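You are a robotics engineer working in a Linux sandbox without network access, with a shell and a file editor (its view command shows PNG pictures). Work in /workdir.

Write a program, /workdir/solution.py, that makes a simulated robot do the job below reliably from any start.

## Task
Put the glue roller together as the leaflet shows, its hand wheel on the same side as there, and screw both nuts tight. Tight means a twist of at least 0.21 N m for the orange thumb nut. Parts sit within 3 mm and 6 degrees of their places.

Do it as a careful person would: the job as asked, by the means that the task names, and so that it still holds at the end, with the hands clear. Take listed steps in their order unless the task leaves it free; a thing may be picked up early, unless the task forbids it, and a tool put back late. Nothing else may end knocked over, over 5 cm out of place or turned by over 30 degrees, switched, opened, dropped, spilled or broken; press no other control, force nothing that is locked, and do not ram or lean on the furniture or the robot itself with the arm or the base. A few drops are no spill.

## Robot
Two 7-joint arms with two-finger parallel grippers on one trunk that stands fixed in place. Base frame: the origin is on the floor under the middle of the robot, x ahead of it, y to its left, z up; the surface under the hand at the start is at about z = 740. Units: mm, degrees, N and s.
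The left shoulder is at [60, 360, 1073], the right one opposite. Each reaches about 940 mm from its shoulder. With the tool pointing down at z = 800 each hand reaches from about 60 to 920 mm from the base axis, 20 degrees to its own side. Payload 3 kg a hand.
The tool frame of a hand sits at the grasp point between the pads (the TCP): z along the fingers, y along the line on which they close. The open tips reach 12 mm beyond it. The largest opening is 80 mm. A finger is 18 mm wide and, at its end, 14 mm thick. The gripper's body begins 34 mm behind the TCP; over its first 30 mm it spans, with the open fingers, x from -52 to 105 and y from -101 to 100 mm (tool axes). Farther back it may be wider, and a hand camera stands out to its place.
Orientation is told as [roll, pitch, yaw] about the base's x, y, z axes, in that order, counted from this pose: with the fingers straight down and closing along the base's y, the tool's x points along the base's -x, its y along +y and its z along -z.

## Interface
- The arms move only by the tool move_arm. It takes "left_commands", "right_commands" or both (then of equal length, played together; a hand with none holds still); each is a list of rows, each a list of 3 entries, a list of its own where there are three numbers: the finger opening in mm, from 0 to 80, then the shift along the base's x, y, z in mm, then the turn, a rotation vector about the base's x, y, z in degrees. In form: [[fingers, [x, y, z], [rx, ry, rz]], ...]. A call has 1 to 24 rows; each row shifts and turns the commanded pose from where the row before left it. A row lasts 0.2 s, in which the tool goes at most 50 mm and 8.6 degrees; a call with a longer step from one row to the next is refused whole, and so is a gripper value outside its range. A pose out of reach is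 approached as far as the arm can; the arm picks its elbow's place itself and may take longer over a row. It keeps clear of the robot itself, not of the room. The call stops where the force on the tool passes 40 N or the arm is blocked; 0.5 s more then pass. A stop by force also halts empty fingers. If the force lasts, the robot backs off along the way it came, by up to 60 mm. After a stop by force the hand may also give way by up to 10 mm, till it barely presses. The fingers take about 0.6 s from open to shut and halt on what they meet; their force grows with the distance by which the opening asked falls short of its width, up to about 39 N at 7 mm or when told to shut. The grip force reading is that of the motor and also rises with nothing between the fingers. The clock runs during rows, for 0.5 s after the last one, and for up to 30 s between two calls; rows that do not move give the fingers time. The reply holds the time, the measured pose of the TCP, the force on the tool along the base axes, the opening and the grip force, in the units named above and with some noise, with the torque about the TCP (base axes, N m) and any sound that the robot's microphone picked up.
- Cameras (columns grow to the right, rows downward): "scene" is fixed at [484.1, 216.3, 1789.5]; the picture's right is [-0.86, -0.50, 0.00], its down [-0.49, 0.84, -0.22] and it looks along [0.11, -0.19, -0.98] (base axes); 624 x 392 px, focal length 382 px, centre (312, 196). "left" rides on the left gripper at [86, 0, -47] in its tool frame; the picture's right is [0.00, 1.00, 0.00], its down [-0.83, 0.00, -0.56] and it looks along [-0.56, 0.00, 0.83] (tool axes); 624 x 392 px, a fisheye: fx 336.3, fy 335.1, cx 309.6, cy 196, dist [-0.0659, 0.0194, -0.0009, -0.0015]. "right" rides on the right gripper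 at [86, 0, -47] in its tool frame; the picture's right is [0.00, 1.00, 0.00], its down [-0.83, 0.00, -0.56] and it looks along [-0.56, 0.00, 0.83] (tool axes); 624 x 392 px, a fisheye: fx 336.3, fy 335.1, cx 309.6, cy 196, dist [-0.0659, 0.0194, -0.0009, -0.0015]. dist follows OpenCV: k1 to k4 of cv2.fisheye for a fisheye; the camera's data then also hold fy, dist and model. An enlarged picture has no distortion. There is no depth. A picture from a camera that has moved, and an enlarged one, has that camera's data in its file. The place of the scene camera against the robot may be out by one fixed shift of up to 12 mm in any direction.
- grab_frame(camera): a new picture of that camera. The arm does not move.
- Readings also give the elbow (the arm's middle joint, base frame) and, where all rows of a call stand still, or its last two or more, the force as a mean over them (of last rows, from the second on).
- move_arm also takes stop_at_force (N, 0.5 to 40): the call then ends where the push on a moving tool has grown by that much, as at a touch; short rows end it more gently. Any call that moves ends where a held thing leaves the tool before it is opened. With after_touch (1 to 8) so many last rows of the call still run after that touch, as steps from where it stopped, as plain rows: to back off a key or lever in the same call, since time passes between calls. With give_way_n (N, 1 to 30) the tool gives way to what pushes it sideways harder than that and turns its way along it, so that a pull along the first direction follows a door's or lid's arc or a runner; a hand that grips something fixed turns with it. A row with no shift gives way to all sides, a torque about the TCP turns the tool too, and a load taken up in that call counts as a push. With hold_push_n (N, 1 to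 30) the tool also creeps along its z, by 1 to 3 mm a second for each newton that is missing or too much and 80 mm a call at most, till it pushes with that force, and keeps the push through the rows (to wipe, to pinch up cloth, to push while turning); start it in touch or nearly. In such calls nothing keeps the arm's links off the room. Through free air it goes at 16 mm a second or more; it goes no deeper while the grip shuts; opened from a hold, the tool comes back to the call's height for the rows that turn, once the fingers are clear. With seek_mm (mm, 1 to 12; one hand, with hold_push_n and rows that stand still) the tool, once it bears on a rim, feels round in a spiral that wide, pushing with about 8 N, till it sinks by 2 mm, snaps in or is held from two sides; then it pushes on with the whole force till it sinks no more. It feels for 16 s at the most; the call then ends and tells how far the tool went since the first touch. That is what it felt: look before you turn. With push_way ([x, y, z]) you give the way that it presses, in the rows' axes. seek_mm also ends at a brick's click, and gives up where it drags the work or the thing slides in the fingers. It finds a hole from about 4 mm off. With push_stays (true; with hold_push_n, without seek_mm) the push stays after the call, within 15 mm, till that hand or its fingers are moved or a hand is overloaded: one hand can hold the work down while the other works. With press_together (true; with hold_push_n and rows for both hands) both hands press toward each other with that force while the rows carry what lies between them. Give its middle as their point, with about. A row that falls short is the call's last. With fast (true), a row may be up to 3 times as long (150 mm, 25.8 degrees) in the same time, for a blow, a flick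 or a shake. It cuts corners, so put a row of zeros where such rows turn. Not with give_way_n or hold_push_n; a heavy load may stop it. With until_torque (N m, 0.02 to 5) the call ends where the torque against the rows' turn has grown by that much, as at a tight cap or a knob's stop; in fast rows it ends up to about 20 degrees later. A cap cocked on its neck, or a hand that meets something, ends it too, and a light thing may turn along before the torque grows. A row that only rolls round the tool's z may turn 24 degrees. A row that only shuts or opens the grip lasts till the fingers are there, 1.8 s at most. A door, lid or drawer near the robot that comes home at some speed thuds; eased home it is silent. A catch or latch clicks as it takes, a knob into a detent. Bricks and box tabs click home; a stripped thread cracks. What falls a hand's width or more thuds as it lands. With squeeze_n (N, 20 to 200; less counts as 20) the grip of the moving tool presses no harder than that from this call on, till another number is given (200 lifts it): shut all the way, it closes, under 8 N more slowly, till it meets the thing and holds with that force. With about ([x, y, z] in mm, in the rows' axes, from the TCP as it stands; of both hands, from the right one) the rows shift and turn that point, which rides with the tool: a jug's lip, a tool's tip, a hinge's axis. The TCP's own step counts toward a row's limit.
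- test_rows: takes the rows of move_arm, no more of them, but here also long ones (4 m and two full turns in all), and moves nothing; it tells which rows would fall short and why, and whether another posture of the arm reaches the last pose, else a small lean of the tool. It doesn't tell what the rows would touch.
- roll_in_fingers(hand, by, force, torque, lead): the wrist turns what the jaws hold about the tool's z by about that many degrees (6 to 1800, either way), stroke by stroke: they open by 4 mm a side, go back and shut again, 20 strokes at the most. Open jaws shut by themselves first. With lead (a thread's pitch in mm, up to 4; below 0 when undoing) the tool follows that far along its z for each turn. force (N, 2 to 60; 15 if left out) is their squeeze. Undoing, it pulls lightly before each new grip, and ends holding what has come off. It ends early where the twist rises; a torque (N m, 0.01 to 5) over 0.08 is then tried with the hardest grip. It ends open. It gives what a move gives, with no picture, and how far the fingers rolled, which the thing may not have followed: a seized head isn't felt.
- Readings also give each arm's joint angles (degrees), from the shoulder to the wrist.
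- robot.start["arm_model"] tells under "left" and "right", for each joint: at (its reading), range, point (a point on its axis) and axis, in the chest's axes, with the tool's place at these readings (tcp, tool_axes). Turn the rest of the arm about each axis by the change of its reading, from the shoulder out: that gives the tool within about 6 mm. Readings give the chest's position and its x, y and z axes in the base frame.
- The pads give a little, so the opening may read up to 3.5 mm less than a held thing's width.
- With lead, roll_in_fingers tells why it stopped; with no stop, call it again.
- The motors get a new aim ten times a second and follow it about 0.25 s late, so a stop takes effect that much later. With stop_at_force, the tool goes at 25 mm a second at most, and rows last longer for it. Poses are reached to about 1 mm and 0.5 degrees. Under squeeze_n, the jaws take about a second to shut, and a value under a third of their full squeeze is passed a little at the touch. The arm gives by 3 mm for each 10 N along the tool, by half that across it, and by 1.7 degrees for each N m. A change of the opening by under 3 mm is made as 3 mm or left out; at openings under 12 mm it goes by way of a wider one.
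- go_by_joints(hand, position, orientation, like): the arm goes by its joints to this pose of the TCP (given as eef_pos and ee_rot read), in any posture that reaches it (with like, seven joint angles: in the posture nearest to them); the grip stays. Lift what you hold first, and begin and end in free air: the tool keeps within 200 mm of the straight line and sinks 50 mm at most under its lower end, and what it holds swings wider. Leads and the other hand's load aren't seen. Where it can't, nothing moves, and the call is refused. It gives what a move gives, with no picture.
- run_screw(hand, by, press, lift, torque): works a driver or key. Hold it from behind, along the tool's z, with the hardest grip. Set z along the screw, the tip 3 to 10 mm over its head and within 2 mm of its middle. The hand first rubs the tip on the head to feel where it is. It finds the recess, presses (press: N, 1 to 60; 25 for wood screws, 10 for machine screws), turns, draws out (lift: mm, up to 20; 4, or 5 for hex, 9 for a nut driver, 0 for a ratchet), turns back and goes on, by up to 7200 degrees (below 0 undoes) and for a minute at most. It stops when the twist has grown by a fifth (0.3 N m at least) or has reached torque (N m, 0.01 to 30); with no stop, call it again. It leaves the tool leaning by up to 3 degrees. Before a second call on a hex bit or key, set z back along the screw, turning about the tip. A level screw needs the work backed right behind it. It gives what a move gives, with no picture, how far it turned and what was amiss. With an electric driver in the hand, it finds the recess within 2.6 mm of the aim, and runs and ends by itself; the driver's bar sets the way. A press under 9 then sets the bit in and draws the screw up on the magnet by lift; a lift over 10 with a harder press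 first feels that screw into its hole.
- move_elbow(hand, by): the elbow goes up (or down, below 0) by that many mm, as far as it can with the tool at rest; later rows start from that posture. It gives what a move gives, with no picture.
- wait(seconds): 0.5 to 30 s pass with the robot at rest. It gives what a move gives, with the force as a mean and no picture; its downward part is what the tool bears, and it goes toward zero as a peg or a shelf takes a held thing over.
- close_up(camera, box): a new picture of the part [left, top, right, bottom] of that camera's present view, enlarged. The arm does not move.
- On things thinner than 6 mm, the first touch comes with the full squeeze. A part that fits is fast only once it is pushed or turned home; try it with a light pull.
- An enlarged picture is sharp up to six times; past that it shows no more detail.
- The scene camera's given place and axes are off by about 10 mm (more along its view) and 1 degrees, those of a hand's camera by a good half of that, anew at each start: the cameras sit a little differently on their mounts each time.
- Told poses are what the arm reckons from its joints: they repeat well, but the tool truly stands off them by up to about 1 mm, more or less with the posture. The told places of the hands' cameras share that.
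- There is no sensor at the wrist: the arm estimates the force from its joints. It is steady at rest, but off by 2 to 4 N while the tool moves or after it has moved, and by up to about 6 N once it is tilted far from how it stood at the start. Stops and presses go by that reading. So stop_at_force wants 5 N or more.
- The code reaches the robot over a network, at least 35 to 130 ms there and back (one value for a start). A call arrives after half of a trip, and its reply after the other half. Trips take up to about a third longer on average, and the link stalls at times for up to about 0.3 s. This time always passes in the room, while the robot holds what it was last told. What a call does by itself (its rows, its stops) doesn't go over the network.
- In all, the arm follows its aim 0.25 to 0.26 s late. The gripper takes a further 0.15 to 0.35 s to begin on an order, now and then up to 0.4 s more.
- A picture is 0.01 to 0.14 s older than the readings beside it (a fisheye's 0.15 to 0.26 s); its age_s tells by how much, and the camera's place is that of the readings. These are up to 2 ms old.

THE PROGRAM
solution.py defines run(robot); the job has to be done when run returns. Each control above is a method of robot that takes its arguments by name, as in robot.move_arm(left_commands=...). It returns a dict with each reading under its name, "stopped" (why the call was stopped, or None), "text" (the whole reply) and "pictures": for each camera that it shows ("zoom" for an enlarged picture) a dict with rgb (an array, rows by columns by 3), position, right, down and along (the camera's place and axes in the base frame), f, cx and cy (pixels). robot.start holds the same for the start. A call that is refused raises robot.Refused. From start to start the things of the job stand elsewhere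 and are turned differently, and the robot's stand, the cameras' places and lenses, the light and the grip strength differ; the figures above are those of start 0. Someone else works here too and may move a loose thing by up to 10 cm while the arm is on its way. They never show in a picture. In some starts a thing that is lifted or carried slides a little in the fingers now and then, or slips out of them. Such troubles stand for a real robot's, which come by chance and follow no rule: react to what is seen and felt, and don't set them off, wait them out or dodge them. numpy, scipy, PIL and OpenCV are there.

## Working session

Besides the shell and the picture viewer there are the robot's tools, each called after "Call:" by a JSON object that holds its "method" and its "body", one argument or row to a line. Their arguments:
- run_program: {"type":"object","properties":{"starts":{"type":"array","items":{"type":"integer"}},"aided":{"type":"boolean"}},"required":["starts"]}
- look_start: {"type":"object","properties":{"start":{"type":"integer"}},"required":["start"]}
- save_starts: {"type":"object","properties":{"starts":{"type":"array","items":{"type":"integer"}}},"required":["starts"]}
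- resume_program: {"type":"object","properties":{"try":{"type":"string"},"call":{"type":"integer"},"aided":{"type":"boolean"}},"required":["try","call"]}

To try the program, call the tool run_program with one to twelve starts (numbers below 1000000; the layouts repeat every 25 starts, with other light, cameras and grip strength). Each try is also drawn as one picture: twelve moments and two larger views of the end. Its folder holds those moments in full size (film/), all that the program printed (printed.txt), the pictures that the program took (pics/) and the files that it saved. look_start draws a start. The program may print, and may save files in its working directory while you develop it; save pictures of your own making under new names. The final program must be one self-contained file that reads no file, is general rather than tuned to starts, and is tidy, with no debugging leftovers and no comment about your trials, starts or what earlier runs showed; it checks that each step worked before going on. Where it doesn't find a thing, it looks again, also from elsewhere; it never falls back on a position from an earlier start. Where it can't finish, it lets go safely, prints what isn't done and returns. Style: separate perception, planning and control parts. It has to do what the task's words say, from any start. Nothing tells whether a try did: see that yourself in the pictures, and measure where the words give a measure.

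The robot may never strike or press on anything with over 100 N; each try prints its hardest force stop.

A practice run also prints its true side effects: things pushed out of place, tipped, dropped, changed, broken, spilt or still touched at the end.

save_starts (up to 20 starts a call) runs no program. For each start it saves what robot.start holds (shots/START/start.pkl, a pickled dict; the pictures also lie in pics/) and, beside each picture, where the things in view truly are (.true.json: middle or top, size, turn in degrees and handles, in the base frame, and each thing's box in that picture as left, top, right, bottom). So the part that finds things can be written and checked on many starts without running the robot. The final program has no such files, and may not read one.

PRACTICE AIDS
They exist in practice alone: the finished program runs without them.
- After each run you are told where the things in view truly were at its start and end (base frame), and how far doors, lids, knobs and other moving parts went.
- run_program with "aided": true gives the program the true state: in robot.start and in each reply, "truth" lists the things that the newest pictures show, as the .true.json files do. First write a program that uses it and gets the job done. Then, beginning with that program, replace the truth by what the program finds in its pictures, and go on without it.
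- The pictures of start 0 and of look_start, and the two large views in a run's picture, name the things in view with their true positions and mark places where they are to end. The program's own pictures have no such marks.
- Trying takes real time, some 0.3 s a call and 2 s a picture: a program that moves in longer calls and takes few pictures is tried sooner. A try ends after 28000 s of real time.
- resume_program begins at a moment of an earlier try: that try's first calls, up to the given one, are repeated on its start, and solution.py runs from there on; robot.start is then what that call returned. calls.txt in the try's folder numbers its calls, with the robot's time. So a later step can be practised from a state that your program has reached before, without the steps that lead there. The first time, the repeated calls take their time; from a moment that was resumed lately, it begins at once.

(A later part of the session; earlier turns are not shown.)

```bash
cd /workdir && cat src/30_planning.py src/32_grasps.py
```

```text
# ======================================================================================
# Planning: reach, free room, routes and viewpoints
# ======================================================================================
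DOWN = turn(EY, 180)
CEILING = TABLE_TOP + 155
TRAVEL_ROOM = 12.0


@dataclass(eq=False)
class Postures:
    """For each tool pose: its cost (inf if out of reach), the wrist's turn, and balls round the forearm."""
    cost: np.ndarray
    twist: np.ndarray
    bearing: np.ndarray
    balls: np.ndarray


class Kinematics:
    """An arm with its elbow up, measured from the robot's model of it."""

    def __init__(self, model, chest):
        points, axes = apply(chest, model["point"]), np.array(model["axis"]) @ chest[:3, :3].T
        tool = chest @ pose(model["tcp"], np.array(model["tool_axes"]).T)
        self.shoulder, elbow, wrist = points[0], points[3], points[4]
        self.upper, self.fore = np.linalg.norm(elbow - self.shoulder), np.linalg.norm(wrist - elbow)
        self.droop = np.arccos(abs(unit(wrist - elbow) @ axes[4]))
        x, y, z = -apply(inverse(tool), wrist)
        self.back, self.aside = z, np.hypot(x, y)
        turns = np.sign(axes[6] @ tool[:3, 2]) * (np.array(model["range"][6]) - model["at"][6])
        self.mid_twist, self.free_twist = turns.mean() - np.degrees(np.arctan2(y, x)), np.ptp(turns) / 2 - 14

    def postures(self, tools):
        tools = np.asarray(tools)
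        along = tools[..., :3, 2]
        hub = tools[..., :3, 3] - self.back * along
        forearm = unit(unit(hub - self.shoulder) - 0.6 * EZ)
        for _ in range(6):
            outward = unit(forearm - (forearm * along).sum(-1, keepdims=True) * along)
            line = hub - self.aside * outward - self.shoulder
            length = np.linalg.norm(line, axis=-1, keepdims=True)
            inner = (self.fore ** 2 + length ** 2 - self.upper ** 2) / (2 * self.fore * length)
            slope = np.arcsin(line[..., 2:] / length) - np.arccos(np.clip(inner, -1, 1)) - self.droop
            forearm = unit(line * (1, 1, 0)) * np.cos(slope) + EZ * np.sin(slope)
        sideways = np.cross(along, outward)
        twist = np.degrees(np.arctan2((tools[..., :3, 0] * sideways).sum(-1), (tools[..., :3, 0] * outward).sum(-1)))
        twist = wrap(twist - self.mid_twist)
        stretch = length[..., 0] / (self.upper + self.fore)
        bend = np.degrees(np.arccos(np.clip((forearm * along).sum(-1), -1, 1)))
        forward = (outward * line).sum(-1) > 0
        cost = (np.maximum(stretch - 0.94, 0) / 0.04) ** 2 + (np.maximum(35 - bend, 0) / 15) ** 2 + (
            np.maximum(np.abs(twist) - self.free_twist + 25, 0) / 25) ** 2
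        able = (stretch < 0.99) & (stretch > 0.33) & (bend > 14) & forward & (np.abs(twist) < self.free_twist)
        wrist = self.shoulder + line
        balls = [wrist - back * forearm + side * sideways for back in (0, 90, 180) for side in (-75, 0, 75)]
        return Postures(np.where(able, cost, np.inf), twist + self.mid_twist,
                        np.degrees(np.arctan2(line[..., 1], line[..., 0])), np.stack(balls, -2))

    def split(self, tools):
        """Each pose's lean from the vertical, as a rotation vector, and its turn as the wrist is wound."""
        tools, postures = np.asarray(tools), self.postures(tools)
        axes = np.cross(-EZ, tools[:, :3, 2])
        leans = unit(axes) * np.arctan2(np.linalg.norm(axes, axis=1), -tools[:, 2, 2])[:, None]
        across = Rotation.from_rotvec(-leans).apply(tools[:, :3, 0])
        wound = postures.bearing - postures.twist
        return np.degrees(leans), wound + wrap(np.degrees(np.arctan2(across[:, 1], across[:, 0])) - wound) - 180

    def sweep(self, start, goal):
        """Poses on the straight way, turning the way round that the wrist's range allows."""
        leans, spins = self.split([start, goal])
        count = int(max(np.linalg.norm(goal[:3, 3] - start[:3, 3]) / 25,
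                        np.hypot(spins[1] - spins[0], np.linalg.norm(leans[1] - leans[0])) / 7.5)) + 1
        shares = np.arange(1, count + 1) / count
        return [pose(start[:3, 3] + share * (goal[:3, 3] - start[:3, 3]))
                @ turn(leans[0] + share * (leans[1] - leans[0]))
                @ turn(EZ, spins[0] + share * (spins[1] - spins[0])) @ DOWN for share in shares]


class Obstacles:
    """The table and some of the things on it."""
    BALL_RADIUS = 58.0

    def __init__(self, things):
        self.things = list(things)
        self.clouds = [apply(thing.pose, thing.solids.cloud) for thing in self.things]
        self.boxes = np.array([(cloud.min(0), cloud.max(0)) for cloud in self.clouds]).reshape(-1, 2, 3)

    def _near(self, points, enough):
        gaps = np.maximum(self.boxes[:, 0] - points.max(0), points.min(0) - self.boxes[:, 1]).max(1)
        return [(self.things[k], self.clouds[k]) for k in np.flatnonzero(gaps < enough + 5)]

    def room(self, solids, place, enough):
        """Free distance round these solids, counted up to `enough`."""
        points, back = apply(place, solids.cloud), inverse(place)
        least = min(enough, points[:, 2].min() - TABLE_TOP)
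        for thing, cloud in self._near(points, enough):
            reach = least + thing.kind.berth
            if least > -3:
                least = min(solids.clearance(apply(back, cloud), reach),
                            thing.solids.clearance(apply(inverse(thing.pose), points), reach)) - thing.kind.berth
        return least

    @cached_property
    def firm(self):
        """Only the things whose places are known exactly."""
        return Obstacles(thing for thing in self.things if not thing.kind.berth)

    def bear(self, kind, place):
        """Whether a thing at that pose would rest on something, neither floating nor sunk in."""
        return self.firm.room(kind.shape.solids, place, 5) > -3 and self.room(kind.shape.solids, place, 5) < 3

    def rested(self, kind, place):
        """A fitted pose put right: level if it nearly is, and just touching what it lies on."""
        axis = np.abs(place[2, :3]).argmax()
        up = place[:3, axis] * np.sign(place[2, axis])
        if angle_between(up, EZ) < 2.5 and not kind.rolls:
            centre = apply(place, kind.shape.centre)
            place = pose(centre) @ align(up, EZ) @ pose(-centre) @ place
        gap = self.firm.room(kind.shape.solids, place, 5)
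        return shift(z=-np.clip(gap, -2, 2) * (gap < 3)) @ place

    def way_room(self, kinematics, tools, bodies, enough):
        """Least room along these tool poses for the bodies (solids, pose in the tool); -inf if out of reach."""
        postures = kinematics.postures(tools)
        if not np.isfinite(postures.cost).all() or np.abs(np.diff(postures.twist)).max(initial=0) > 60:
            return -np.inf
        balls, reach = postures.balls.reshape(-1, 3), enough + self.BALL_RADIUS
        least = min([reach, balls[:, 2].min() - TABLE_TOP - BOARD_THICKNESS] + [
            thing.solids.clearance(apply(inverse(thing.pose), balls), reach)
            for thing, _ in self._near(balls, reach)]) - self.BALL_RADIUS
        for tool, (solids, place) in itertools.product(tools, bodies):
            if least > 0:
                least = self.room(solids, tool @ place, least)
        return least

    def hide(self, points, eye):
        """Which of the points some thing hides from the eye."""
        hidden = np.zeros(len(points), bool)
        for thing, _ in self._near(np.vstack([points, eye]), 0):
            back = inverse(thing.pose)
            hidden |= thing.solids.hides(apply(back, points), apply(back, eye))
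        return hidden


def lowest(tool, bodies):
    return min(apply(tool @ place, solids.corners)[:, 2].min() for solids, place in bodies)


def raised(tool, bodies):
    """The pose straight above this one from which the bodies pass over everything but the leaflet."""
    return shift(z=max(0.0, CEILING - lowest(tool, bodies))) @ tool


def line(start, goal, spacing):
    count = int(max(difference(start, goal)) / spacing) + 1
    return [blend(start, goal, k / count) for k in range(count + 1)]


def plan_route(arm, obstacles, goal):
    """Poses that lead up, across and to the place above the goal from which the tool sinks to it."""
    bodies, kinematics = arm.bodies(), arm.kinematics
    first, last = raised(arm.aim, bodies), raised(goal, bodies)
    wanted = min([TRAVEL_ROOM] + [obstacles.way_room(kinematics, [end], bodies, TRAVEL_ROOM) - 1
                                  for end in (first, last)])

    def drawn_back(tool, by):
        return pose(by * unit((kinematics.shoulder - tool[:3, 3]) * (1, 1, 0)) + by / 4 * EZ) @ tool

    for by in (0, 40, 90, 160, 240):
        corners = [first, drawn_back(first, by), drawn_back(last, by), last] if by else [first, last]
        way = [raised(tool, bodies) for a, b in zip(corners, corners[1:]) for tool in kinematics.sweep(a, b)]
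        if obstacles.way_room(kinematics, way, bodies, TRAVEL_ROOM) >= max(wanted, 2):
            return [first] + way
    return None


def in_sight(arm, tool, point, radius, obstacles):
    """Whether the hand's camera, with the tool at this pose, sees round the point."""
    view = tool @ arm.camera.mount @ arm.camera.correction
    points = point + radius * np.array([(0, 0, 0), EX, -EX, EY, -EY])
    pixels = arm.camera.pixels(apply(inverse(view), points))
    back = inverse(tool)
    eye = apply(back, view[:3, 3])
    local = apply(back, points)
    return bool(((pixels > 8) & (pixels < PICTURE_SIZE - 8)).all()
                and not arm.hand.hides(local, eye + HOUSING * unit(local[0] - eye)).any()
                and not obstacles.hide(points, view[:3, 3]).any())


def hidden_share(thing, obstacles, eye):
    shape = thing.kind.shape
    index = shape.outline(apply(inverse(thing.pose), eye) - shape.centre)
    return obstacles.hide(apply(thing.pose, shape.points[index]), eye).mean()


def sameness(point, earlier, eye):
    """How much a look at the point from this eye would repeat the earlier ones."""
    return sum(np.exp(-(angle_between(point - eye, point - other) / 35) ** 2) for other in earlier)


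def plan_view(arm, obstacles, blockers, point, radius, distance, drawback):
    """A pose from which the camera sees the point; drawback tells what speaks against a place of the eye."""
    mount = arm.camera.mount @ arm.camera.correction
    outward = unit((point - arm.kinematics.shoulder) * (1, 1, 0))
    tools, costs = [], []
    for lean, yaw, aim in itertools.product((0, 14, 28, -14), range(0, 360, 20), (4, 16)):
        tool = turn(np.cross(outward, EZ), lean) @ turn(EZ, yaw) @ DOWN
        sight = (tool @ mount @ turn(EX, aim))[:3, 2]
        cost = 6 * drawback(point - distance * sight) + ((angle_between(sight, -EZ) - 30) / 16) ** 2 + abs(lean) / 40
        for stretch in (1.0, 1.25):
            tools.append(pose(point - stretch * distance * sight - (tool @ mount)[:3, 3]) @ tool)
            costs.append(cost + 3 * (stretch - 1))
    tools = np.array(tools)
    spins = arm.kinematics.split(np.concatenate([tools, arm.aim[None]]))[1]
    costs = (np.array(costs) + arm.kinematics.postures(tools).cost + np.abs(spins[:-1] - spins[-1]) / 250
             + np.linalg.norm(tools[:, :3, 3] - arm.aim[:3, 3], axis=1) / 500)
    for k in np.argsort(costs)[:np.isfinite(costs).sum()]:
        tool = tools[k]
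        if (lowest(tool, arm.bodies()) > CEILING - 1 and in_sight(arm, tool, point, radius, blockers)
                and obstacles.way_room(arm.kinematics, [tool], arm.bodies(), 25) >= 20
                and plan_route(arm, obstacles, tool)):
            return tool
    return None


# ======================================================================================
# Planning: a grasp that suits both the place where a part lies and the place where it goes
# ======================================================================================
PAD = np.array([(x, 0, z) for x in np.arange(-8.5, 9) for z in np.arange(-4.5, FINGER_TIP)])
CAMERA_PLACE = np.array([86.0, 0.0, -47.0])
HOVER = 40.0
LEAST_ROOM, AMPLE_ROOM = 1.2, 5.0
NEAR_EDGE = 545.0


@dataclass(eq=False)
class Grasp:
    """The tool's pose in the part's frame, the part's width there, and a cost for how unsure the hold is."""
    tool: np.ndarray
    width: float
    cost: float = 0.0

    def squared(self):
        """The same grasp with the pads flat on the part's faces, as they are once they press."""
        across, point = self.tool[:3, 1], self.tool[:3, 3]
        return Grasp(pose(point) @ align(across, np.round(across)) @ pose(-point) @ self.tool, self.width)


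@dataclass(eq=False)
class Site:
    """The poses that a part has or may get, their costs, and what the hand has to allow for there."""
    poses: np.ndarray
    obstacles: Obstacles
    spares: tuple
    costs: np.ndarray = 0.0
    falls: tuple = (0.0,)
    most_lean: float = 65.0


@dataclass(eq=False)
class Stance:
    """How the hand takes a part or lets it go: the part's resting pose, and the fingers' opening."""
    cost: float
    tool: np.ndarray
    rest: np.ndarray
    opening: float
    fall: float


@dataclass(eq=False)
class Transfer:
    cost: float
    arm: "Arm"
    grasp: Grasp
    take: Stance
    leave: Stance


@lru_cache(maxsize=None)
def grasps_of(kind):
    flips = (1,) if any(np.allclose(twin, HALF_TURN[1]) for twin in kind.twins) else (1, -1)
    grasps = []
    for grip in kind.grips:
        boxes = np.array(grip.boxes, float)
        low, high = boxes[:, 0].min(0), boxes[:, 1].max(0)
        width = (high - low) @ grip.axis
        hand = hand_solids(width + 4, width + 4)
        for angle, offset, bite, flip in itertools.product(grip.angles, grip.offsets, grip.bites, flips):
            along, across = apply(turn(grip.axis, angle), -EZ), flip * grip.axis
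            through = (low + high) / 2 + offset * np.cross(grip.axis, along)
            slanted = np.abs(along) > 1e-6
            entry = ((np.where(along > 0, low, high) - through)[slanted] / along[slanted]).max()
            tool = pose(through + (entry + bite - FINGER_TIP) * along,
                        np.array([np.cross(across, along), across, along]).T)
            pad = apply(tool, PAD)
            within = (pad[:, None] >= boxes[:, 0]) & (pad[:, None] <= boxes[:, 1]) | (grip.axis > 0)
            contact = pad[within.all(2).any(1)]
            cloud = apply(inverse(tool), kind.shape.solids.cloud)
            from_camera = np.linalg.norm(cloud - CAMERA_PLACE, axis=1).min()
            if len(contact) >= 30 and hand.clearance(cloud, 2) > 1 and (from_camera > 20 or kind.stands):
                lever = np.cross(contact.mean(0) - kind.balance * EX, EZ) @ grip.axis
                grasps.append(Grasp(tool, width, 150 / len(contact) + (kind.weight * lever / 60) ** 2
                                    + abs(offset) / 40 + (25 / from_camera) ** 2))
    return grasps


def backed_off(tool, by):
    """The pose that far back, on the steepest line that runs along the pads."""
    across = tool[:3, 1]
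    return pose(by * unit(EZ - across[2] * across)) @ tool


def rough_costs(arm, site, grasps):
    """For each grasp and each of a site's poses: what the arm's posture and the hand's lean cost."""
    tools = site.poses[None] @ np.array([grasp.tool for grasp in grasps])[:, None]
    leans = np.degrees(np.arccos(np.clip(-tools[..., 2, 2], -1, 1)))
    costs, able = np.full(leans.shape, np.inf), leans < site.most_lean
    heights = tools[able][:, 2] @ np.insert(hand_solids(0, 0).corners, 3, 1, axis=1).T
    able[able] = heights.min(1, initial=np.inf) > TABLE_TOP
    costs[able] = arm.kinematics.postures(tools[able]).cost + (leans[able] / 30) ** 2
    return costs + site.costs


def best_stance(arm, site, grasp, rough, bound=np.inf):
    """The cheapest way, under the bound, for the hand to come to or leave a site with this grasp."""
    def hand(spare):
        return hand_solids(round(grasp.width), round(min(grasp.width + spare, FULL_OPENING)))

    extras = sorted((fall / 12 + 8 / spare, fall, spare) for fall in site.falls for spare in site.spares)
    best = None
    for k in np.argsort(rough)[:14]:
        lowest_tool = site.poses[k] @ grasp.tool
        if rough[k] + extras[0][0] >= bound or site.obstacles.room(
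                hand(min(site.spares)), shift(z=max(site.falls)) @ lowest_tool, 2) < LEAST_ROOM:
            continue
        for extra, fall, spare in extras:
            if rough[k] + extra < bound:
                tool, bodies = shift(z=fall) @ lowest_tool, [(hand(spare), np.eye(4))]
                way = [tool, backed_off(tool, 12), backed_off(tool, HOVER), raised(backed_off(tool, HOVER), bodies)]
                room = site.obstacles.way_room(arm.kinematics, way, bodies, AMPLE_ROOM)
                cost = rough[k] + extra + 4 / room - 4 / AMPLE_ROOM if room >= LEAST_ROOM else np.inf
                if cost < bound:
                    best, bound = Stance(cost, tool, site.poses[k], min(grasp.width + spare, FULL_OPENING), fall), cost
    return best


def plan_leaving(arm, grasp, target):
    return best_stance(arm, target, grasp, rough_costs(arm, target, [grasp])[0])


def plan_transfer(arms, kind, source, target):
    """The best arm and grasp to take a part from one site to another, or None."""
    grasps, options = grasps_of(kind), []
    for arm in arms:
        here, there = rough_costs(arm, source, grasps), rough_costs(arm, target, grasps)
        options += [(grasp.cost + a.min() + b.min(), arm, grasp, a, b) for grasp, a, b in zip(grasps, here, there)]
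    best, bound = None, np.inf
    for floor, arm, grasp, here, there in sorted(options, key=lambda option: option[0]):
        if floor + 1 >= bound:
            break
        take = best_stance(arm, source, grasp, here, bound - grasp.cost - there.min())
        leave = take and best_stance(arm, target, grasp, there, bound - grasp.cost - take.cost)
        if leave:
            best = Transfer(grasp.cost + take.cost + leave.cost, arm, grasp, take, leave)
            bound = 0.95 * best.cost
    return best


def lying_site(thing, others):
    return Site(thing.pose @ np.array(thing.kind.twins), Obstacles(others), (18, 12, 7))


def seat_site(step, frame, others):
    return Site(frame.pose @ step.seat @ np.array(step.kind.twins), Obstacles(others), (10, 6),
                falls=tuple(np.unique(np.linspace(0, step.fall, 7))), most_lean=4.0 if step.kind is NUT else 50.0)


class Relief:
    """The table from above: how high things stand on it."""
    CELL, LOW, HIGH = 2.0, np.array([400.0, -700.0]), np.array([1200.0, 700.0])

    def __init__(self, things):
        self.heights = np.zeros(((self.HIGH - self.LOW) / self.CELL).astype(int), np.float32)
        bodies = [apply(thing.pose, body) for thing in things for body in thing.solids.bodies]
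        for body in sorted(bodies, key=lambda body: body[:, 2].max()):
            outline = cv2.convexHull(np.stack(self.cells(body)[::-1], -1))
            cv2.fillConvexPoly(self.heights, outline, float(body[:, 2].max() - TABLE_TOP))
        self.heights[:int((NEAR_EDGE - self.LOW[0]) / self.CELL)] = -1

    def keep_between(self, things):
        """Trust the table's top only between these things, which stand on it."""
        corners = np.vstack([apply(thing.pose, thing.solids.corners) for thing in things])
        between = cv2.fillConvexPoly(np.zeros(self.heights.shape, np.uint8),
                                     cv2.convexHull(np.stack(self.cells(corners)[::-1], -1)), 1)
        self.heights[between == 0] = -1

    def cells(self, points):
        index = np.clip(np.round((points[..., :2] - self.LOW) / self.CELL), 0, np.array(self.heights.shape) - 1)
        return tuple(np.moveaxis(index.astype(np.int32), -1, 0))

    def margins(self, free):
        """For each cell, the distance to the nearest one that is not free."""
        return self.CELL * cv2.distanceTransform(free.astype(np.uint8), cv2.DIST_L2, 5)


def resting_sites(thing, others, shoulder):
    """Free, level spots within reach of that shoulder for a part: upright, else tipped so little
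    that it rights itself, else lying on a side."""
    shape, relief = thing.kind.shape, Relief(others)
    relief.keep_between([other for other in others if other.kind.stands])
    spots = np.array(grid((NEAR_EDGE, -500), (860, 500), 12))
    cells, levels, costs = relief.cells(spots), np.zeros(len(spots)), np.full(len(spots), np.inf)
    for level in (0, BOARD_THICKNESS):
        spare = relief.margins(np.abs(relief.heights - level) < 0.5)[cells] - 0.8 * shape.radius
        levels[spare > 0], costs[spare > 0] = level, 8 / spare[spare > 0]
    for height, wanted in ((12, 45), (60, 110)):
        costs += 3 * np.maximum(1 - (relief.margins(relief.heights < height)[cells] - shape.radius) / wanted, 0)
    costs += np.maximum(np.linalg.norm(spots - shoulder[:2], axis=1) - 720, 0) / 12
    chosen = []
    for k in np.argsort(costs)[:np.isfinite(costs).sum()]:
        if len(chosen) < 6 and all(np.linalg.norm(spots[k] - spots[other]) > 55 for other in chosen):
            chosen.append(k)
    size = shape.solids.high - shape.solids.low
    tips = 0.5 * np.degrees(np.arctan2(size[:2], size[2])).clip(0, 55)
    rocking = [turn(axis, side * tip) for axis, tip in zip((EY, EX), tips) for side in (-1, 1)]
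    sides = [align(up, EZ) for up in (EX, -EX, EY, -EY) if np.abs(up) @ size < 60]
    for turns in [[np.eye(4)]] + [rocking, sides] * (not thing.kind.rolls):
        ways = list(itertools.product(chosen, turns, range(0, 360, 30)))
        if ways:
            poses = np.array([shift(*spots[k]) @ turn(EZ, yaw) @ tilt @ pose(-shape.centre) for k, tilt, yaw in ways])
            index = [way[0] for way in ways]
            poses[:, 2, 3] = TABLE_TOP + levels[index] - (poses[:, 2, :3] @ shape.solids.corners.T).min(1)
            yield Site(poses, Obstacles(others), (10, 6), costs[index], (0.0, 3.0))
```

```bash
cd /workdir && cat src/34_drag.py src/40_control.py src/70_job.py
```

```text
# ======================================================================================
# Planning: sliding the frame to where both hands can work on it from straight above
# ======================================================================================
EASY_REACH, FULL_REACH = 750.0, 815.0
FRAME_PIVOT, FRAME_GYRATION = np.array([0.0, -15.0]), 100.0
FRAME_RIM = np.array([point for a, b in itertools.pairwise(2 * rectangle(-100, 100, -88, 52))
                      for point in np.linspace(a, b, 20, endpoint=False)][:80])
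STUDS = np.array([(x, y) for x in SIDES for y in (-POST_Y, POST_Y)])
PULL_STEP, PULL_STEPS = 10.0, 20


def flat(place):
    return np.array([place[0, 3], place[1, 3], heading(place)])


def unflat(state):
    return shift(*state[:2], TABLE_TOP) @ turn(EZ, state[2])


def spots_of(states, points):
    """Where points of the frame lie for each of its states (x, y, heading)."""
    turned = np.exp(1j * np.radians(states[..., 2:])) * (points[:, 0] + 1j * points[:, 1])
    return states[..., None, :2] + np.stack([turned.real, turned.imag], -1)


def pulled(states, handle, moves):
    """The frame's states after a point of it has made short moves; it swings round that point as friction wants."""
    at, pivot = np.moveaxis(spots_of(states, np.array([handle, FRAME_PIVOT])), -2, 0)
    lever = at - pivot
    swing = (lever[..., 0] * moves[..., 1] - lever[..., 1] * moves[..., 0]) / (
        FRAME_GYRATION ** 2 + (lever ** 2).sum(-1))
    after = states + np.degrees(swing)[..., None] * EZ
    after[..., :2] += at + moves - spots_of(after, handle[None])[..., 0, :]
    return after


class Dragging:
    """Looks for a few straight pulls that bring the frame within easy reach without touching anything."""

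    def __init__(self, frame, others, fine_arm, heavy_arm):
        self.frame, self.arms = frame, (fine_arm, heavy_arm)
        self.others = [thing for thing in others if not thing.step]
        self.all_others = others
        self.relief = Relief(self.others)
        self.margins = self.relief.margins(self.relief.heights == 0)
        self.loose = np.array([thing.centre[:2] for thing in self.others if thing.kind.grips]).reshape(-1, 2)

    def shortfall(self, states):
        """By how much the studs or the middle lie beyond easy reach."""
        spans = [np.linalg.norm(spots_of(states, points) - arm.kinematics.shoulder[:2], axis=-1).max(-1)
                 for arm, points in zip(self.arms, (STUDS, np.zeros((1, 2))))]
        return np.maximum(np.array(spans) - EASY_REACH, 0).sum(0)

    def awkwardness(self, states):
        gaps = np.linalg.norm(spots_of(states, STUDS)[..., None, :] - self.loose, axis=-1).min(-2)
        return self.shortfall(states) + (np.maximum(135 - gaps, 0) ** 2).sum(-1) / 150

    def margin(self, states):
        return self.margins[self.relief.cells(spots_of(states, FRAME_RIM))].min(-1)

    def pulls(self, states, handle):
        """The states along pulls in every direction from each state, and whether each can be reached."""
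        moves = np.array(circle((0, 0), PULL_STEP, 24))
        now, wanted = np.repeat(states[:, None], len(moves), 1), np.minimum(self.margin(states), 10)[:, None]
        tracks, able = [now], [np.ones(now.shape[:2], bool)]
        for count in range(PULL_STEPS):
            now = pulled(now, handle, moves)
            tracks.append(now)
            able.append(able[-1] & (self.margin(now) >= np.minimum(wanted + 0.4 * count, 10 + 0.4 * count)))
        tracks = np.stack(tracks, 2)
        at = spots_of(tracks, handle[None])[..., 0, :]
        reached = [np.logical_and.accumulate(np.linalg.norm(at - arm.kinematics.shoulder[:2], axis=-1) < FULL_REACH, 2)
                   for arm in self.arms]
        return tracks, np.stack(able, 2) & np.any(reached, 0)

    def first_pulls(self):
        """Pulls (handle, states on the way) that begin the best series of pulls, best first."""
        states, costs, firsts, results = flat(self.frame.pose)[None], np.zeros(1), [None], []
        present = self.awkwardness(states)[0]
        for _ in range(4):
            options = []
            for handle in np.array([(x, 0.0) for x in SIDES]):
                tracks, able = self.pulls(states, handle)
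                spent = costs[:, None, None] + 4 + 0.15 * np.arange(PULL_STEPS + 1) + np.zeros(able.shape)
                totals = spent + self.awkwardness(tracks)
                options += [(totals[k], spent[k], tracks[k], firsts[k[0]] or (handle, tracks[k[:2]][:k[2] + 1]))
                            for k in map(tuple, np.argwhere(able)) if k[2] > 1 and k[2] % 2 == 0]
            kept = {}
            for option in sorted(options, key=lambda option: option[0]):
                if len(kept) < 150:
                    kept.setdefault(tuple(np.round(option[2] / (20, 20, 10))), option)
            if not kept:
                break
            totals, costs, states, firsts = zip(*kept.values())
            costs, states = np.array(costs), np.array(states)
            results += [(total, first) for total, first in zip(totals, firsts) if total < present - 6]
        return list({id(first): first for _, first in sorted(results, key=lambda result: result[0])}.values())

    def plan(self):
        """The arm, its grasp and stance, and the frame's poses for the next pull; None if no pull helps."""
        site = lying_site(self.frame, self.all_others)
        for handle, states in self.first_pulls()[:40]:
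            poses, options = [unflat(state) for state in states], []
            grasps = [grasp for grasp in grasps_of(FRAME) if grasp.tool[0, 3] * handle[0] > 0]
            for arm in self.arms:
                for grasp, rough in zip(grasps, rough_costs(arm, site, grasps)):
                    stance = best_stance(arm, site, grasp, rough)
                    way = [place @ grasp.tool for place in poses]
                    if stance and Obstacles(self.others).way_room(
                            arm.kinematics, way[::2], [(hand_solids(FULL_OPENING, FULL_OPENING), np.eye(4))], 9) > 8:
                        strain = arm.kinematics.postures(way).cost.max()
                        options.append((grasp.cost + stance.cost + strain, arm, grasp, stance))
            if options:
                return (*min(options, key=lambda option: option[0])[1:], poses)
        return None


# ======================================================================================
# Control: one arm's moves, grip and pictures
# ======================================================================================
class Setback(Exception):
    """A step did not work out; it may be tried again after a new look."""


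class Hopeless(Exception):
    """The job can't be finished."""


class Arm:
    """Keeps the pose that the arm was last told (aim), what it reads, and what it holds."""

    def __init__(self, robot, side):
        self.robot, self.side = robot, side
        start = robot.start
        chest = pose(start["chest position"], np.array(start["chest axes"]).T)
        self.kinematics = Kinematics(start["arm_model"][side], chest)
        self.read(start)
        self.aim, self.opening, self.first_joints = self.tool, min(self.gap, FULL_OPENING), self.joints
        self.camera = Camera(start["pictures"][side], self.tool)
        self.load, self.grasp = None, None

    def read(self, reply):
        def value(name):
            return np.array(reply[f"{self.side}_{name}"], float)

        rotation = Rotation.from_euler("xyz", value("ee_rot"), degrees=True).as_matrix()
        self.tool = pose(value("eef_pos"), rotation) @ DOWN
        self.gap, self.force, self.moment = float(value("finger_gap")), value("contact_force"), value("moment")
        self.joints = value("joint angles")
        self.stopped, self.report, self.steady = reply["stopped"], reply["text"], False

    @property
    def hand(self):
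        return hand_solids(round(self.gap), round(self.gap))

    def bodies(self):
        return [(self.hand, np.eye(4))] + ([(self.load.solids, inverse(self.grasp.tool))] if self.load else [])

    def _call(self, control, **arguments):
        try:
            self.read(getattr(self.robot, control)(**arguments))
        except self.robot.Refused as refusal:
            raise Setback(f"{control} was refused: {refusal}") from refusal

    def _send(self, rows, **options):
        """Play rows; False if the arm stopped or fell short."""
        self._call("move_arm", **{f"{self.side}_commands": rows}, **options)
        return not self.stopped and "out of reach" not in self.report

    def follow(self, way, step=45.0, **options):
        """Go through these poses in rows of at most `step` mm; False if the arm did not get there."""
        rows = []
        for goal in way:
            start = self.aim
            distance, angle = difference(start, goal)
            count = int(max(distance / step, angle / 8.3)) + 1
            for share in np.arange(1, count + 1) / count:
                between = blend(start, goal, share)
                move = (between[:3, 3] - self.aim[:3, 3]).round(1)
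                spin = rotation_vector(between @ inverse(self.aim))
                rows.append([self.opening, move.tolist(), spin.tolist()])
                self.aim = pose(self.aim[:3, 3] + move, between[:3, :3])
        for first in range(0, len(rows), 24):
            if not self._send(rows[first:first + 24], **options):
                self.aim = self.tool
                return False
        return True

    def feel_to(self, goal, step=5.0, force=12.0):
        """Go there slowly; False at a touch. The force is only estimated, so a stop counts if it comes twice."""
        return any(self.follow([goal], step, stop_at_force=float(force)) for _ in range(2))

    def set_fingers(self, opening):
        self.opening = float(np.clip(opening, 0, FULL_OPENING))
        self._send([[self.opening, [0, 0, 0], [0, 0, 0]]])

    def holds(self):
        return self.load is not None and -4.5 < self.gap - self.grasp.width < 3

    def screw(self, **options):
        self._call("roll_in_fingers", hand=self.side, **options)
        self.aim, self.opening = self.tool, min(self.gap, FULL_OPENING)

    def raise_elbow(self):
        """The elbow drifts aside from move to move, and the plans count on it being up."""
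        if abs(self.joints[2]) > 15:
            self._call("move_elbow", hand=self.side, by=200)

    def unwind(self):
        """In free air: go back to a posture like the first one, if the shoulder has wound itself up."""
        if abs(self.joints[2]) > 40:
            angles = Rotation.from_matrix((self.aim @ DOWN)[:3, :3]).as_euler("xyz", degrees=True)
            self._call("go_by_joints", hand=self.side, position=self.aim[:3, 3].tolist(),
                       orientation=angles.tolist(), like=self.first_joints.tolist())

    def settle(self):
        if not self.steady:
            self.read(self.robot.wait(seconds=0.5))
            self.steady = True

    def photograph(self, point, radius):
        """An enlarged picture of what lies within the radius round a point."""
        self.settle()
        view = self.tool @ self.camera.mount @ self.camera.correction
        seen = apply(inverse(view), point)
        middle = np.clip(self.camera.pixels(seen), 30, PICTURE_SIZE - 30)
        half = max(50.0, self.camera.focal[0] * np.arctan(radius / np.linalg.norm(seen)))
        box = np.r_[np.maximum(middle - half, 0), np.minimum(middle + half, PICTURE_SIZE)]
        shot = self.robot.close_up(camera=self.side, box=box.astype(int).tolist())["pictures"]["zoom"]
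        self.camera.note(shot, self.tool)
        return Picture(shot, self.camera, self.hand)


# ======================================================================================
# The job
# ======================================================================================
class Job:
    def __init__(self, robot):
        self.bench = Bench(robot)
        self.handler = Handler(self.bench)
        self.handled = None
        self.steps_left = list(STEPS)

    def do(self):
        self.persist(self.bench.survey, 3)
        self.persist(self.bring_frame_near, 8)
        for step in STEPS:
            self.persist(partial(self.advance, step), 10)
            self.steps_left.remove(step)

    def withdraw(self):
        """Set down whatever is held, and take the hands away."""
        for action in (self.free_hands, *(partial(self.bench.park, arm) for arm in self.bench.arms)):
            try:
                action()
            except Setback as setback:
                print(f"Setback: {setback}.")

    def persist(self, action, tries):
        """Repeat an action till it says that it is done, putting things straight after each setback."""
        upset = False
        for _ in range(tries):
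            try:
                if upset:
                    self.recover()
                upset = False
                if action():
                    return
            except Setback as setback:
                print(f"Setback: {setback}.")
                upset = True
        raise Hopeless("too many tries")

    def recover(self):
        self.free_hands()
        self.bench.forget(self.handled)
        self.handled = None
        if self.bench.all_of(FRAME):
            self.bench.check_frame()

    def free_hands(self):
        bench = self.bench
        for arm in bench.arms:
            arm.settle()
            if arm.load and arm.gap > 2:
                self.handler.put_down(arm, resting_sites(arm.load, bench.others(), arm.kinematics.shoulder))
            elif arm.load:
                arm.load.pose, arm.load = arm.tool, None

    def arm_for(self, *kinds):
        things = self.bench.all_of(*kinds) or [self.bench.frame]
        return self.bench.nearest_arm(np.mean([thing.centre for thing in things], 0))

    def bring_frame_near(self):
        """Give the frame one pull toward the robot; True once no pull helps any more."""
        bench = self.bench
        pull = Dragging(bench.frame, bench.others(bench.frame), self.arm_for(NUT, BAR, CAP),
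                        self.arm_for(STEEL, RUBBER)).plan()
        if pull:
            self.handler.drag(*pull)
        return pull is None

    def advance(self, step):
        """Take a part to its seat or, where that can't be done in one go, to a better place; True once it is in."""
        bench, handler = self.bench, self.handler
        for thing in bench.things:
            if thing.step is step:
                return self.finish_nut(thing)
        plans = {thing: plan_transfer(bench.arms, step.kind, lying_site(thing, bench.others(thing)),
                                      seat_site(step, bench.frame, bench.others(thing)))
                 for thing in bench.loose(step.kind)}
        thing = self.handled = min(plans, key=lambda thing: plans[thing].cost if plans[thing] else np.inf)
        if plans[thing] is None:
            self.restage(thing)
            return False
        arm = plans[thing].arm
        handler.pick_up(thing, plans[thing])
        if step.kind is NUT:
            handler.set_on_stud(arm, step)
            handler.screw_down(arm, thing, step)
            return True
        handler.put_in(arm, step)
        return bench.inspect(arm, thing, step)

    def finish_nut(self, thing):
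        """Go back to a nut that is on its thread but not yet tight."""
        site = lying_site(thing, self.bench.others(thing))
        site.most_lean = 4.0
        plan = plan_transfer(self.bench.arms, NUT, site, site)
        if plan is None:
            raise Setback("the thumb nut is out of reach")
        self.handler.take(thing, plan.arm, plan.grasp, plan.take)
        plan.arm.load = None
        self.handler.screw_down(plan.arm, thing, thing.step)
        return True

    def restage(self, thing):
        bench, others = self.bench, self.bench.others(thing)
        for site in resting_sites(thing, others, bench.nearest_arm(thing.centre).kinematics.shoulder):
            if plan := plan_transfer(bench.arms, thing.kind, lying_site(thing, others), site):
                self.handler.pick_up(thing, plan)
                self.handler.put_down(plan.arm, [site])
                bench.forget(thing)
                return
        raise Setback(f"there is no way to take the {thing.kind.name}")


def run(robot):
    job = Job(robot)
    try:
        job.do()
    except Exception as reason:
        print(f"Giving up: {reason}.")
    job.withdraw()
    if job.steps_left:
        print("Not done: " + ", ".join(step.kind.name for step in job.steps_left) + ".")
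    else:
        print("The glue roller is put together and both nuts are tight.")
```

```bash
cd /workdir && cat src/50_survey.py
```

```text
# ======================================================================================
# The bench: what is known to be where, and the looks that keep that true
# ======================================================================================
WORK_AREA = np.array([(490.0, -570.0), (990.0, 570.0)])
PARTS = [step.kind for step in STEPS]
BOARDS = (ROLLER_BOARD, BEARING_BOARD)
MOST_ODDNESS = 2.0


def oddness(patch, kind):
    """How unlike that kind of part a patch is: 0 at best, inf for the wrong colour."""
    sides = np.sort(kind.shape.solids.high - kind.shape.solids.low)
    usual = sides[1] * sides[2] * (0.6 if kind.rolls else 0.9)
    if patch.colour == kind.colour or {patch.colour, kind.colour} == {"gold", "orange"}:
        return abs(np.log(patch.area / usual)) + (patch.colour != kind.colour)
    return np.inf


class Bench:
    def __init__(self, robot):
        self.arms = [Arm(robot, "left"), Arm(robot, "right")]
        self.things = []
        self.overviews = []
        self.survey_eyes = {}
        self.last_seen = {}

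    def all_of(self, *kinds):
        return [thing for thing in self.things if thing.kind in kinds]

    @property
    def frame(self):
        return self.all_of(FRAME)[0]

    def others(self, *left_out):
        held = [arm.load for arm in self.arms]
        return [thing for thing in self.things if thing not in left_out and thing not in held]

    def nearest_arm(self, point):
        return min(self.arms, key=lambda arm: np.linalg.norm(point[:2] - arm.kinematics.shoulder[:2]))

    def missing(self):
        return [kind for kind in dict.fromkeys(PARTS) if len(self.all_of(kind)) < PARTS.count(kind)]

    def forget(self, thing):
        """Take a part's place as unknown, so that it will be looked for."""
        if thing in self.things and not thing.step:
            self.things.remove(thing)
            self.last_seen[thing.kind] = thing.centre

    def loose(self, kind):
        """The parts of a kind that are not yet seated; a missing one is sought near its last place, then all over."""
        areas = [WORK_AREA] * 4
        if kind in self.last_seen:
            spot = np.clip(self.last_seen[kind][:2], WORK_AREA[0] + 80, WORK_AREA[1] - 80)
            areas = [(spot - 135, spot + 135)] * 2 + areas
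        for area in areas:
            if kind in self.missing():
                self.identify([patch for arm in sorted(self.arms, key=self.is_parked)
                               for patch in self.patches_in(self.look_over(arm, *area))])
        things = [thing for thing in self.all_of(kind) if not thing.step]
        if not things:
            raise Hopeless(f"the {kind.name} is nowhere to be seen")
        return things

    def set_frame(self, place):
        move = on_table(place) @ inverse(self.frame.pose)
        for thing in self.things:
            if thing.step or thing.kind is FRAME:
                thing.pose = move @ thing.pose

    @staticmethod
    def rest_pose(arm):
        x, y, _ = arm.kinematics.shoulder
        return shift(x + 390, y + 160 * np.sign(y), TABLE_TOP + 310) @ DOWN

    def is_parked(self, arm):
        return difference(arm.aim, self.rest_pose(arm))[0] < 20

    def park(self, arm):
        if not self.is_parked(arm):
            self._travel(arm, self.rest_pose(arm))
            arm.unwind()

    def travel(self, arm, goal):
        """Bring the tool to the goal, with the other arm out of the way."""
        for other in self.arms:
            if other is not arm:
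                self.park(other)
        self._travel(arm, goal)

    def _travel(self, arm, goal):
        arm.aim = arm.tool
        way = plan_route(arm, Obstacles(self.others()), goal)
        if way is None:
            raise Setback("no free way leads there")
        arrived = arm.follow(way, 35.0)
        failure = arm.stopped or "out of reach"
        arm.raise_elbow()
        if not arrived:
            raise Setback(f"the {arm.side} arm was stopped on its way: {failure}")
        if difference(arm.aim, goal)[0] > 0.5 and not arm.feel_to(goal):
            raise Setback(f"the {arm.side} hand met something on its way down")

    def go_and_see(self, arm, point, radius, distance, drawback, blockers=()):
        """Go where the camera sees round the point; False if there is no such place."""
        obstacles = Obstacles(self.others())
        tool = plan_view(arm, obstacles, Obstacles(blockers), point, 0.5 * radius, distance, drawback)
        if tool is None:
            tool = plan_view(arm, obstacles, Obstacles([]), point, 0.2 * radius, distance, drawback)
        if tool is not None:
            self.travel(arm, tool)
        return tool is not None

    def first_look(self, *kinds):
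        """Find the leaflet or the frame, with the hand higher than anything on the table."""
        found = {}
        for (ahead, aside), arm in itertools.product(((560, 70), (500, 200), (620, 0)), self.arms):
            side = np.sign(arm.kinematics.shoulder[1])
            self.travel(arm, shift(ahead, side * aside, TABLE_TOP + 320) @ turn(EZ, -side * aside / 8)
                        @ turn(EY, -20) @ DOWN)
            picture = arm.photograph(np.array([830, 0, TABLE_TOP + 20]), 290)
            reds = sorted(colour_patches(picture, ["red"], height=TABLE_TOP + 30), key=lambda patch: -patch.area)
            places = {FRAME: [seed for red in reds[:2] for seed in grid(red.centre[:2] - 72, red.centre[:2] + 72, 48)],
                      LEAFLET: grid((800, -300), (1150, 300), 36)}
            for kind in kinds:
                if places[kind] and kind not in found:
                    match = search(kind, places[kind], [picture], 24, blockers=[Thing(*item) for item in found.items()])
                    if match.score > GOOD_SCORE and match.seen > 0.3:
                        found[kind] = on_table(match.pose)
                        self.overviews = [picture] if kind is LEAFLET else self.overviews
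            if len(found) == len(kinds):
                return found
        raise Setback(f"the {' or the '.join(kind.name for kind in kinds)} is not to be seen")

    def measure_frame(self, arm, count):
        """Look at the frame from several sides, which also tells how the camera sits on the hand."""
        pictures, sightings, blockers = [], [], self.others(self.frame)
        views = itertools.cycle([((0, -18, 50), 135, 320), ((-45, 0, 85), 90, 175), ((45, 0, 85), 90, 175)])
        for spot, radius, distance in itertools.islice(views, count):
            point = apply(self.frame.pose, spot)
            eyes = [picture.eye for picture in pictures]
            if self.go_and_see(arm, point, 0.7 * radius, distance, partial(sameness, point, eyes)):
                picture = arm.photograph(point, radius)
                match = search(FRAME, [self.frame.centre], [picture], 18, blockers=blockers)
                if match.score > GOOD_SCORE and same_pose(FRAME, match.pose, self.frame.pose, 30, 15):
                    pictures.append(picture)
                    sightings.append(match.pose)
        match = calibrate(pictures, sightings, blockers) if len(pictures) > 1 else None
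        if match is None or match.score <= GOOD_SCORE:
            raise Setback("the frame is not where it was")
        self.set_frame(match.pose)
        if not arm.camera.cast.any():
            arm.camera.cast = colour_cast(pictures, self.frame, blockers)

    def check_frame(self):
        """Make sure of the frame's place, and find it anew if it has been moved."""
        try:
            self.measure_frame(self.nearest_arm(self.frame.centre), 3)
        except Setback:
            self.set_frame(self.first_look(FRAME)[FRAME])
            self.measure_frame(self.nearest_arm(self.frame.centre), 3)

    def see_frame(self, picture, blockers=()):
        """The frame's pose as this picture shows it."""
        match = best_fit(FRAME, [self.frame.pose], picture, ON_TABLE, self.others(self.frame) + list(blockers), (1, 4))
        if match.score < GOOD_SCORE:
            raise Setback("the frame is not where it was")
        self.set_frame(match.pose)
        return match.pose

    def inspect(self, arm, thing, step):
        """Look whether a part that was put in has reached its seat, and note where it is."""
        kind, others = thing.kind, self.others(thing)
        if not self.go_and_see(arm, thing.centre, 0, 230, partial(hidden_share, thing, Obstacles(others))):
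            raise Setback(f"the {kind.name} can't be looked at")
        picture = arm.photograph(thing.centre, kind.shape.radius + 45)
        seat = self.see_frame(picture) @ step.seat
        match = best_fit(kind, [shift(z=height) @ seat for height in (0, 3, 6, *range(10, int(step.entry), 5))],
                         picture, NEARLY, others, (1.5,))
        if match.score < GOOD_SCORE:
            raise Setback(f"the {kind.name} is not to be seen at its seat")
        thing.pose = slid_over(kind, match.pose, seat, picture.eye)
        if sits_at(kind, thing.pose, seat):
            thing.step, thing.pose = step, self.frame.pose @ step.seat
        return thing.step is step

    def photograph_patch(self, arm, patch, waiting, count, distance, earlier=()):
        """Get that many pictures of a patch, and on the way of the waiting ones that show well."""
        tall = self.all_of(FRAME, LEAFLET) if patch.colour else []
        while len(patch.pictures) < count:
            eyes = list(earlier) + [picture.eye for picture in patch.pictures]
            drawback = partial(sameness, patch.centre, eyes)
            if not self.go_and_see(arm, patch.centre, patch.radius, distance, drawback, tall):
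                return
            eye = (arm.tool @ arm.camera.mount)[:3, 3]
            for other in [patch] + waiting:
                sight = eye - other.centre
                if other is patch or (
                        len(other.pictures) < count and np.linalg.norm(sight) < 1.35 * distance
                        and angle_between(sight, EZ) < 52
                        and all(angle_between(sight, picture.eye - other.centre) > 28 for picture in other.pictures)
                        and in_sight(arm, arm.tool, other.centre, 0.7 * other.radius, Obstacles(tall))):
                    other.pictures.append(arm.photograph(other.centre, other.radius))

    def look_over(self, arm, low, high):
        """Photograph this arm's share of a rectangle of the table, tile by tile, from a new side each time."""
        tiles = [Patch(None, np.r_[middle, TABLE_TOP + 10], 0, 165) for middle in grid(low, high, 270)
                 if self.nearest_arm(middle) is arm]
        for k, tile in enumerate(tiles):
            eyes = self.survey_eyes.setdefault(tuple(np.round(tile.centre / 100)), [])
            self.photograph_patch(arm, tile, [] if eyes else tiles[k + 1:], 1, 320, eyes)
            eyes += [picture.eye for picture in tile.pictures]
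        return [tile for tile in tiles if tile.pictures]

    def find_furniture(self, arm, pictures):
        leaflet = self.all_of(LEAFLET)[0]
        self.overviews += pictures
        match = search(LEAFLET, [leaflet.centre], self.overviews, 24, blockers=self.others(leaflet))
        if match.score > GOOD_SCORE:
            leaflet.pose = on_table(match.pose)
        if all(self.nearest_arm(board.centre) is not arm for board in self.all_of(*BOARDS)):
            seeds = [seed for seed in grid(WORK_AREA[0] + 90, WORK_AREA[1] - 90, 60) if self.nearest_arm(seed) is arm]
            matches = {kind: search(kind, seeds, pictures, 30) for kind in BOARDS if not self.all_of(kind)}
            kind = max(matches, key=lambda kind: matches[kind].score + 0.12 * (kind is ROLLER_BOARD), default=None)
            if kind and matches[kind].score > 0.35:
                self.things.append(Thing(kind, on_table(matches[kind].pose)))

    def patches_in(self, tiles):
        colours = sorted({kind.colour for kind in PARTS})
        return [patch for tile in tiles for patch in colour_patches(tile.pictures[0], colours, self.others())
                if np.abs(patch.centre - tile.centre).max() < tile.radius
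                and (patch.centre[:2] > WORK_AREA[0]).all() and (patch.centre[:2] < WORK_AREA[1]).all()]

    def explained(self, patch):
        return any(thing.solids.distance(apply(inverse(thing.pose), patch.centre[None]))[0] < 10
                   or np.linalg.norm(thing.centre - patch.centre) < 18
                   for thing in self.all_of(*PARTS) if thing in self.others())

    def survey(self):
        self.things = [Thing(*item) for item in self.first_look(FRAME, LEAFLET).items()]
        for again in (False, True):
            patches = []
            for arm in self.arms if self.missing() else ():
                if not again:
                    self.measure_frame(arm, 6)
                if tiles := self.look_over(arm, *WORK_AREA):
                    self.find_furniture(arm, [tile.pictures[0] for tile in tiles])
                    patches += self.patches_in(tiles)
            self.identify(patches)
        return True

    def identify(self, found):
        """Find out which missing parts the patches are, the likeliest ones first."""
        patches = []
        for patch in sorted(found, key=lambda patch: -patch.area):
            if not any(other.colour == patch.colour and np.linalg.norm(other.centre - patch.centre) < 20
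                       for other in patches):
                patch.radius = 1.15 * patch.radius + 30
                patches.append(patch)

        def least_oddness(patch):
            return min([oddness(patch, kind) for kind in self.missing()], default=np.inf)

        for limit in (0.7, MOST_ODDNESS):
            for arm in sorted(self.arms, key=self.is_parked):
                while mine := sorted([patch for patch in patches if least_oddness(patch) < limit
                                      and self.nearest_arm(patch.centre) is arm and not self.explained(patch)],
                                     key=lambda patch: (-len(patch.pictures), least_oddness(patch))):
                    patches.remove(mine[0])
                    self.photograph_patch(arm, mine[0], mine[1:], 2, 290)
                    self.recognise(arm, mine[0])
                    mine[0].pictures.clear()

    def recognise(self, arm, patch):
        """Note the missing part that a patch turns out to be; a doubtful one gets a second look."""
        kinds = [kind for kind in self.missing() if oddness(patch, kind) < MOST_ODDNESS]
        obstacles = Obstacles(self.others())
        for second_look in (False, True):
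            if len(patch.pictures) < 2:
                return
            matches = {kind: search(kind, [patch.centre], patch.pictures, 56 if kind.rolls else 24,
                                    (0, 7, 14) if kind.rolls else (0, BOARD_THICKNESS), self.others(),
                                    partial(obstacles.bear, kind))
                       for kind in kinds}
            kinds = sorted((kind for kind in kinds if matches[kind].score > 0.35 and matches[kind].tint > 0.15),
                           key=lambda kind: -matches[kind].score)
            for kind in kinds:
                match = matches[kind]
                wanted = SURE_SCORE - 0.08 * second_look + 0.16 * (not obstacles.bear(kind, match.pose))
                if match.seen > (0.3 if second_look else 0.6) and match.score > wanted:
                    self.things.append(Thing(kind, obstacles.rested(kind, match.pose)))
                    return
            if not kinds or second_look:
                return
            eyes = [picture.eye for picture in patch.pictures]
            centre = apply(matches[kinds[0]].pose, kinds[0].shape.centre)
            patch = Patch(patch.colour, centre, patch.area, kinds[0].shape.radius + 25)
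            self.photograph_patch(arm, patch, [], 2, 250, eyes)
```

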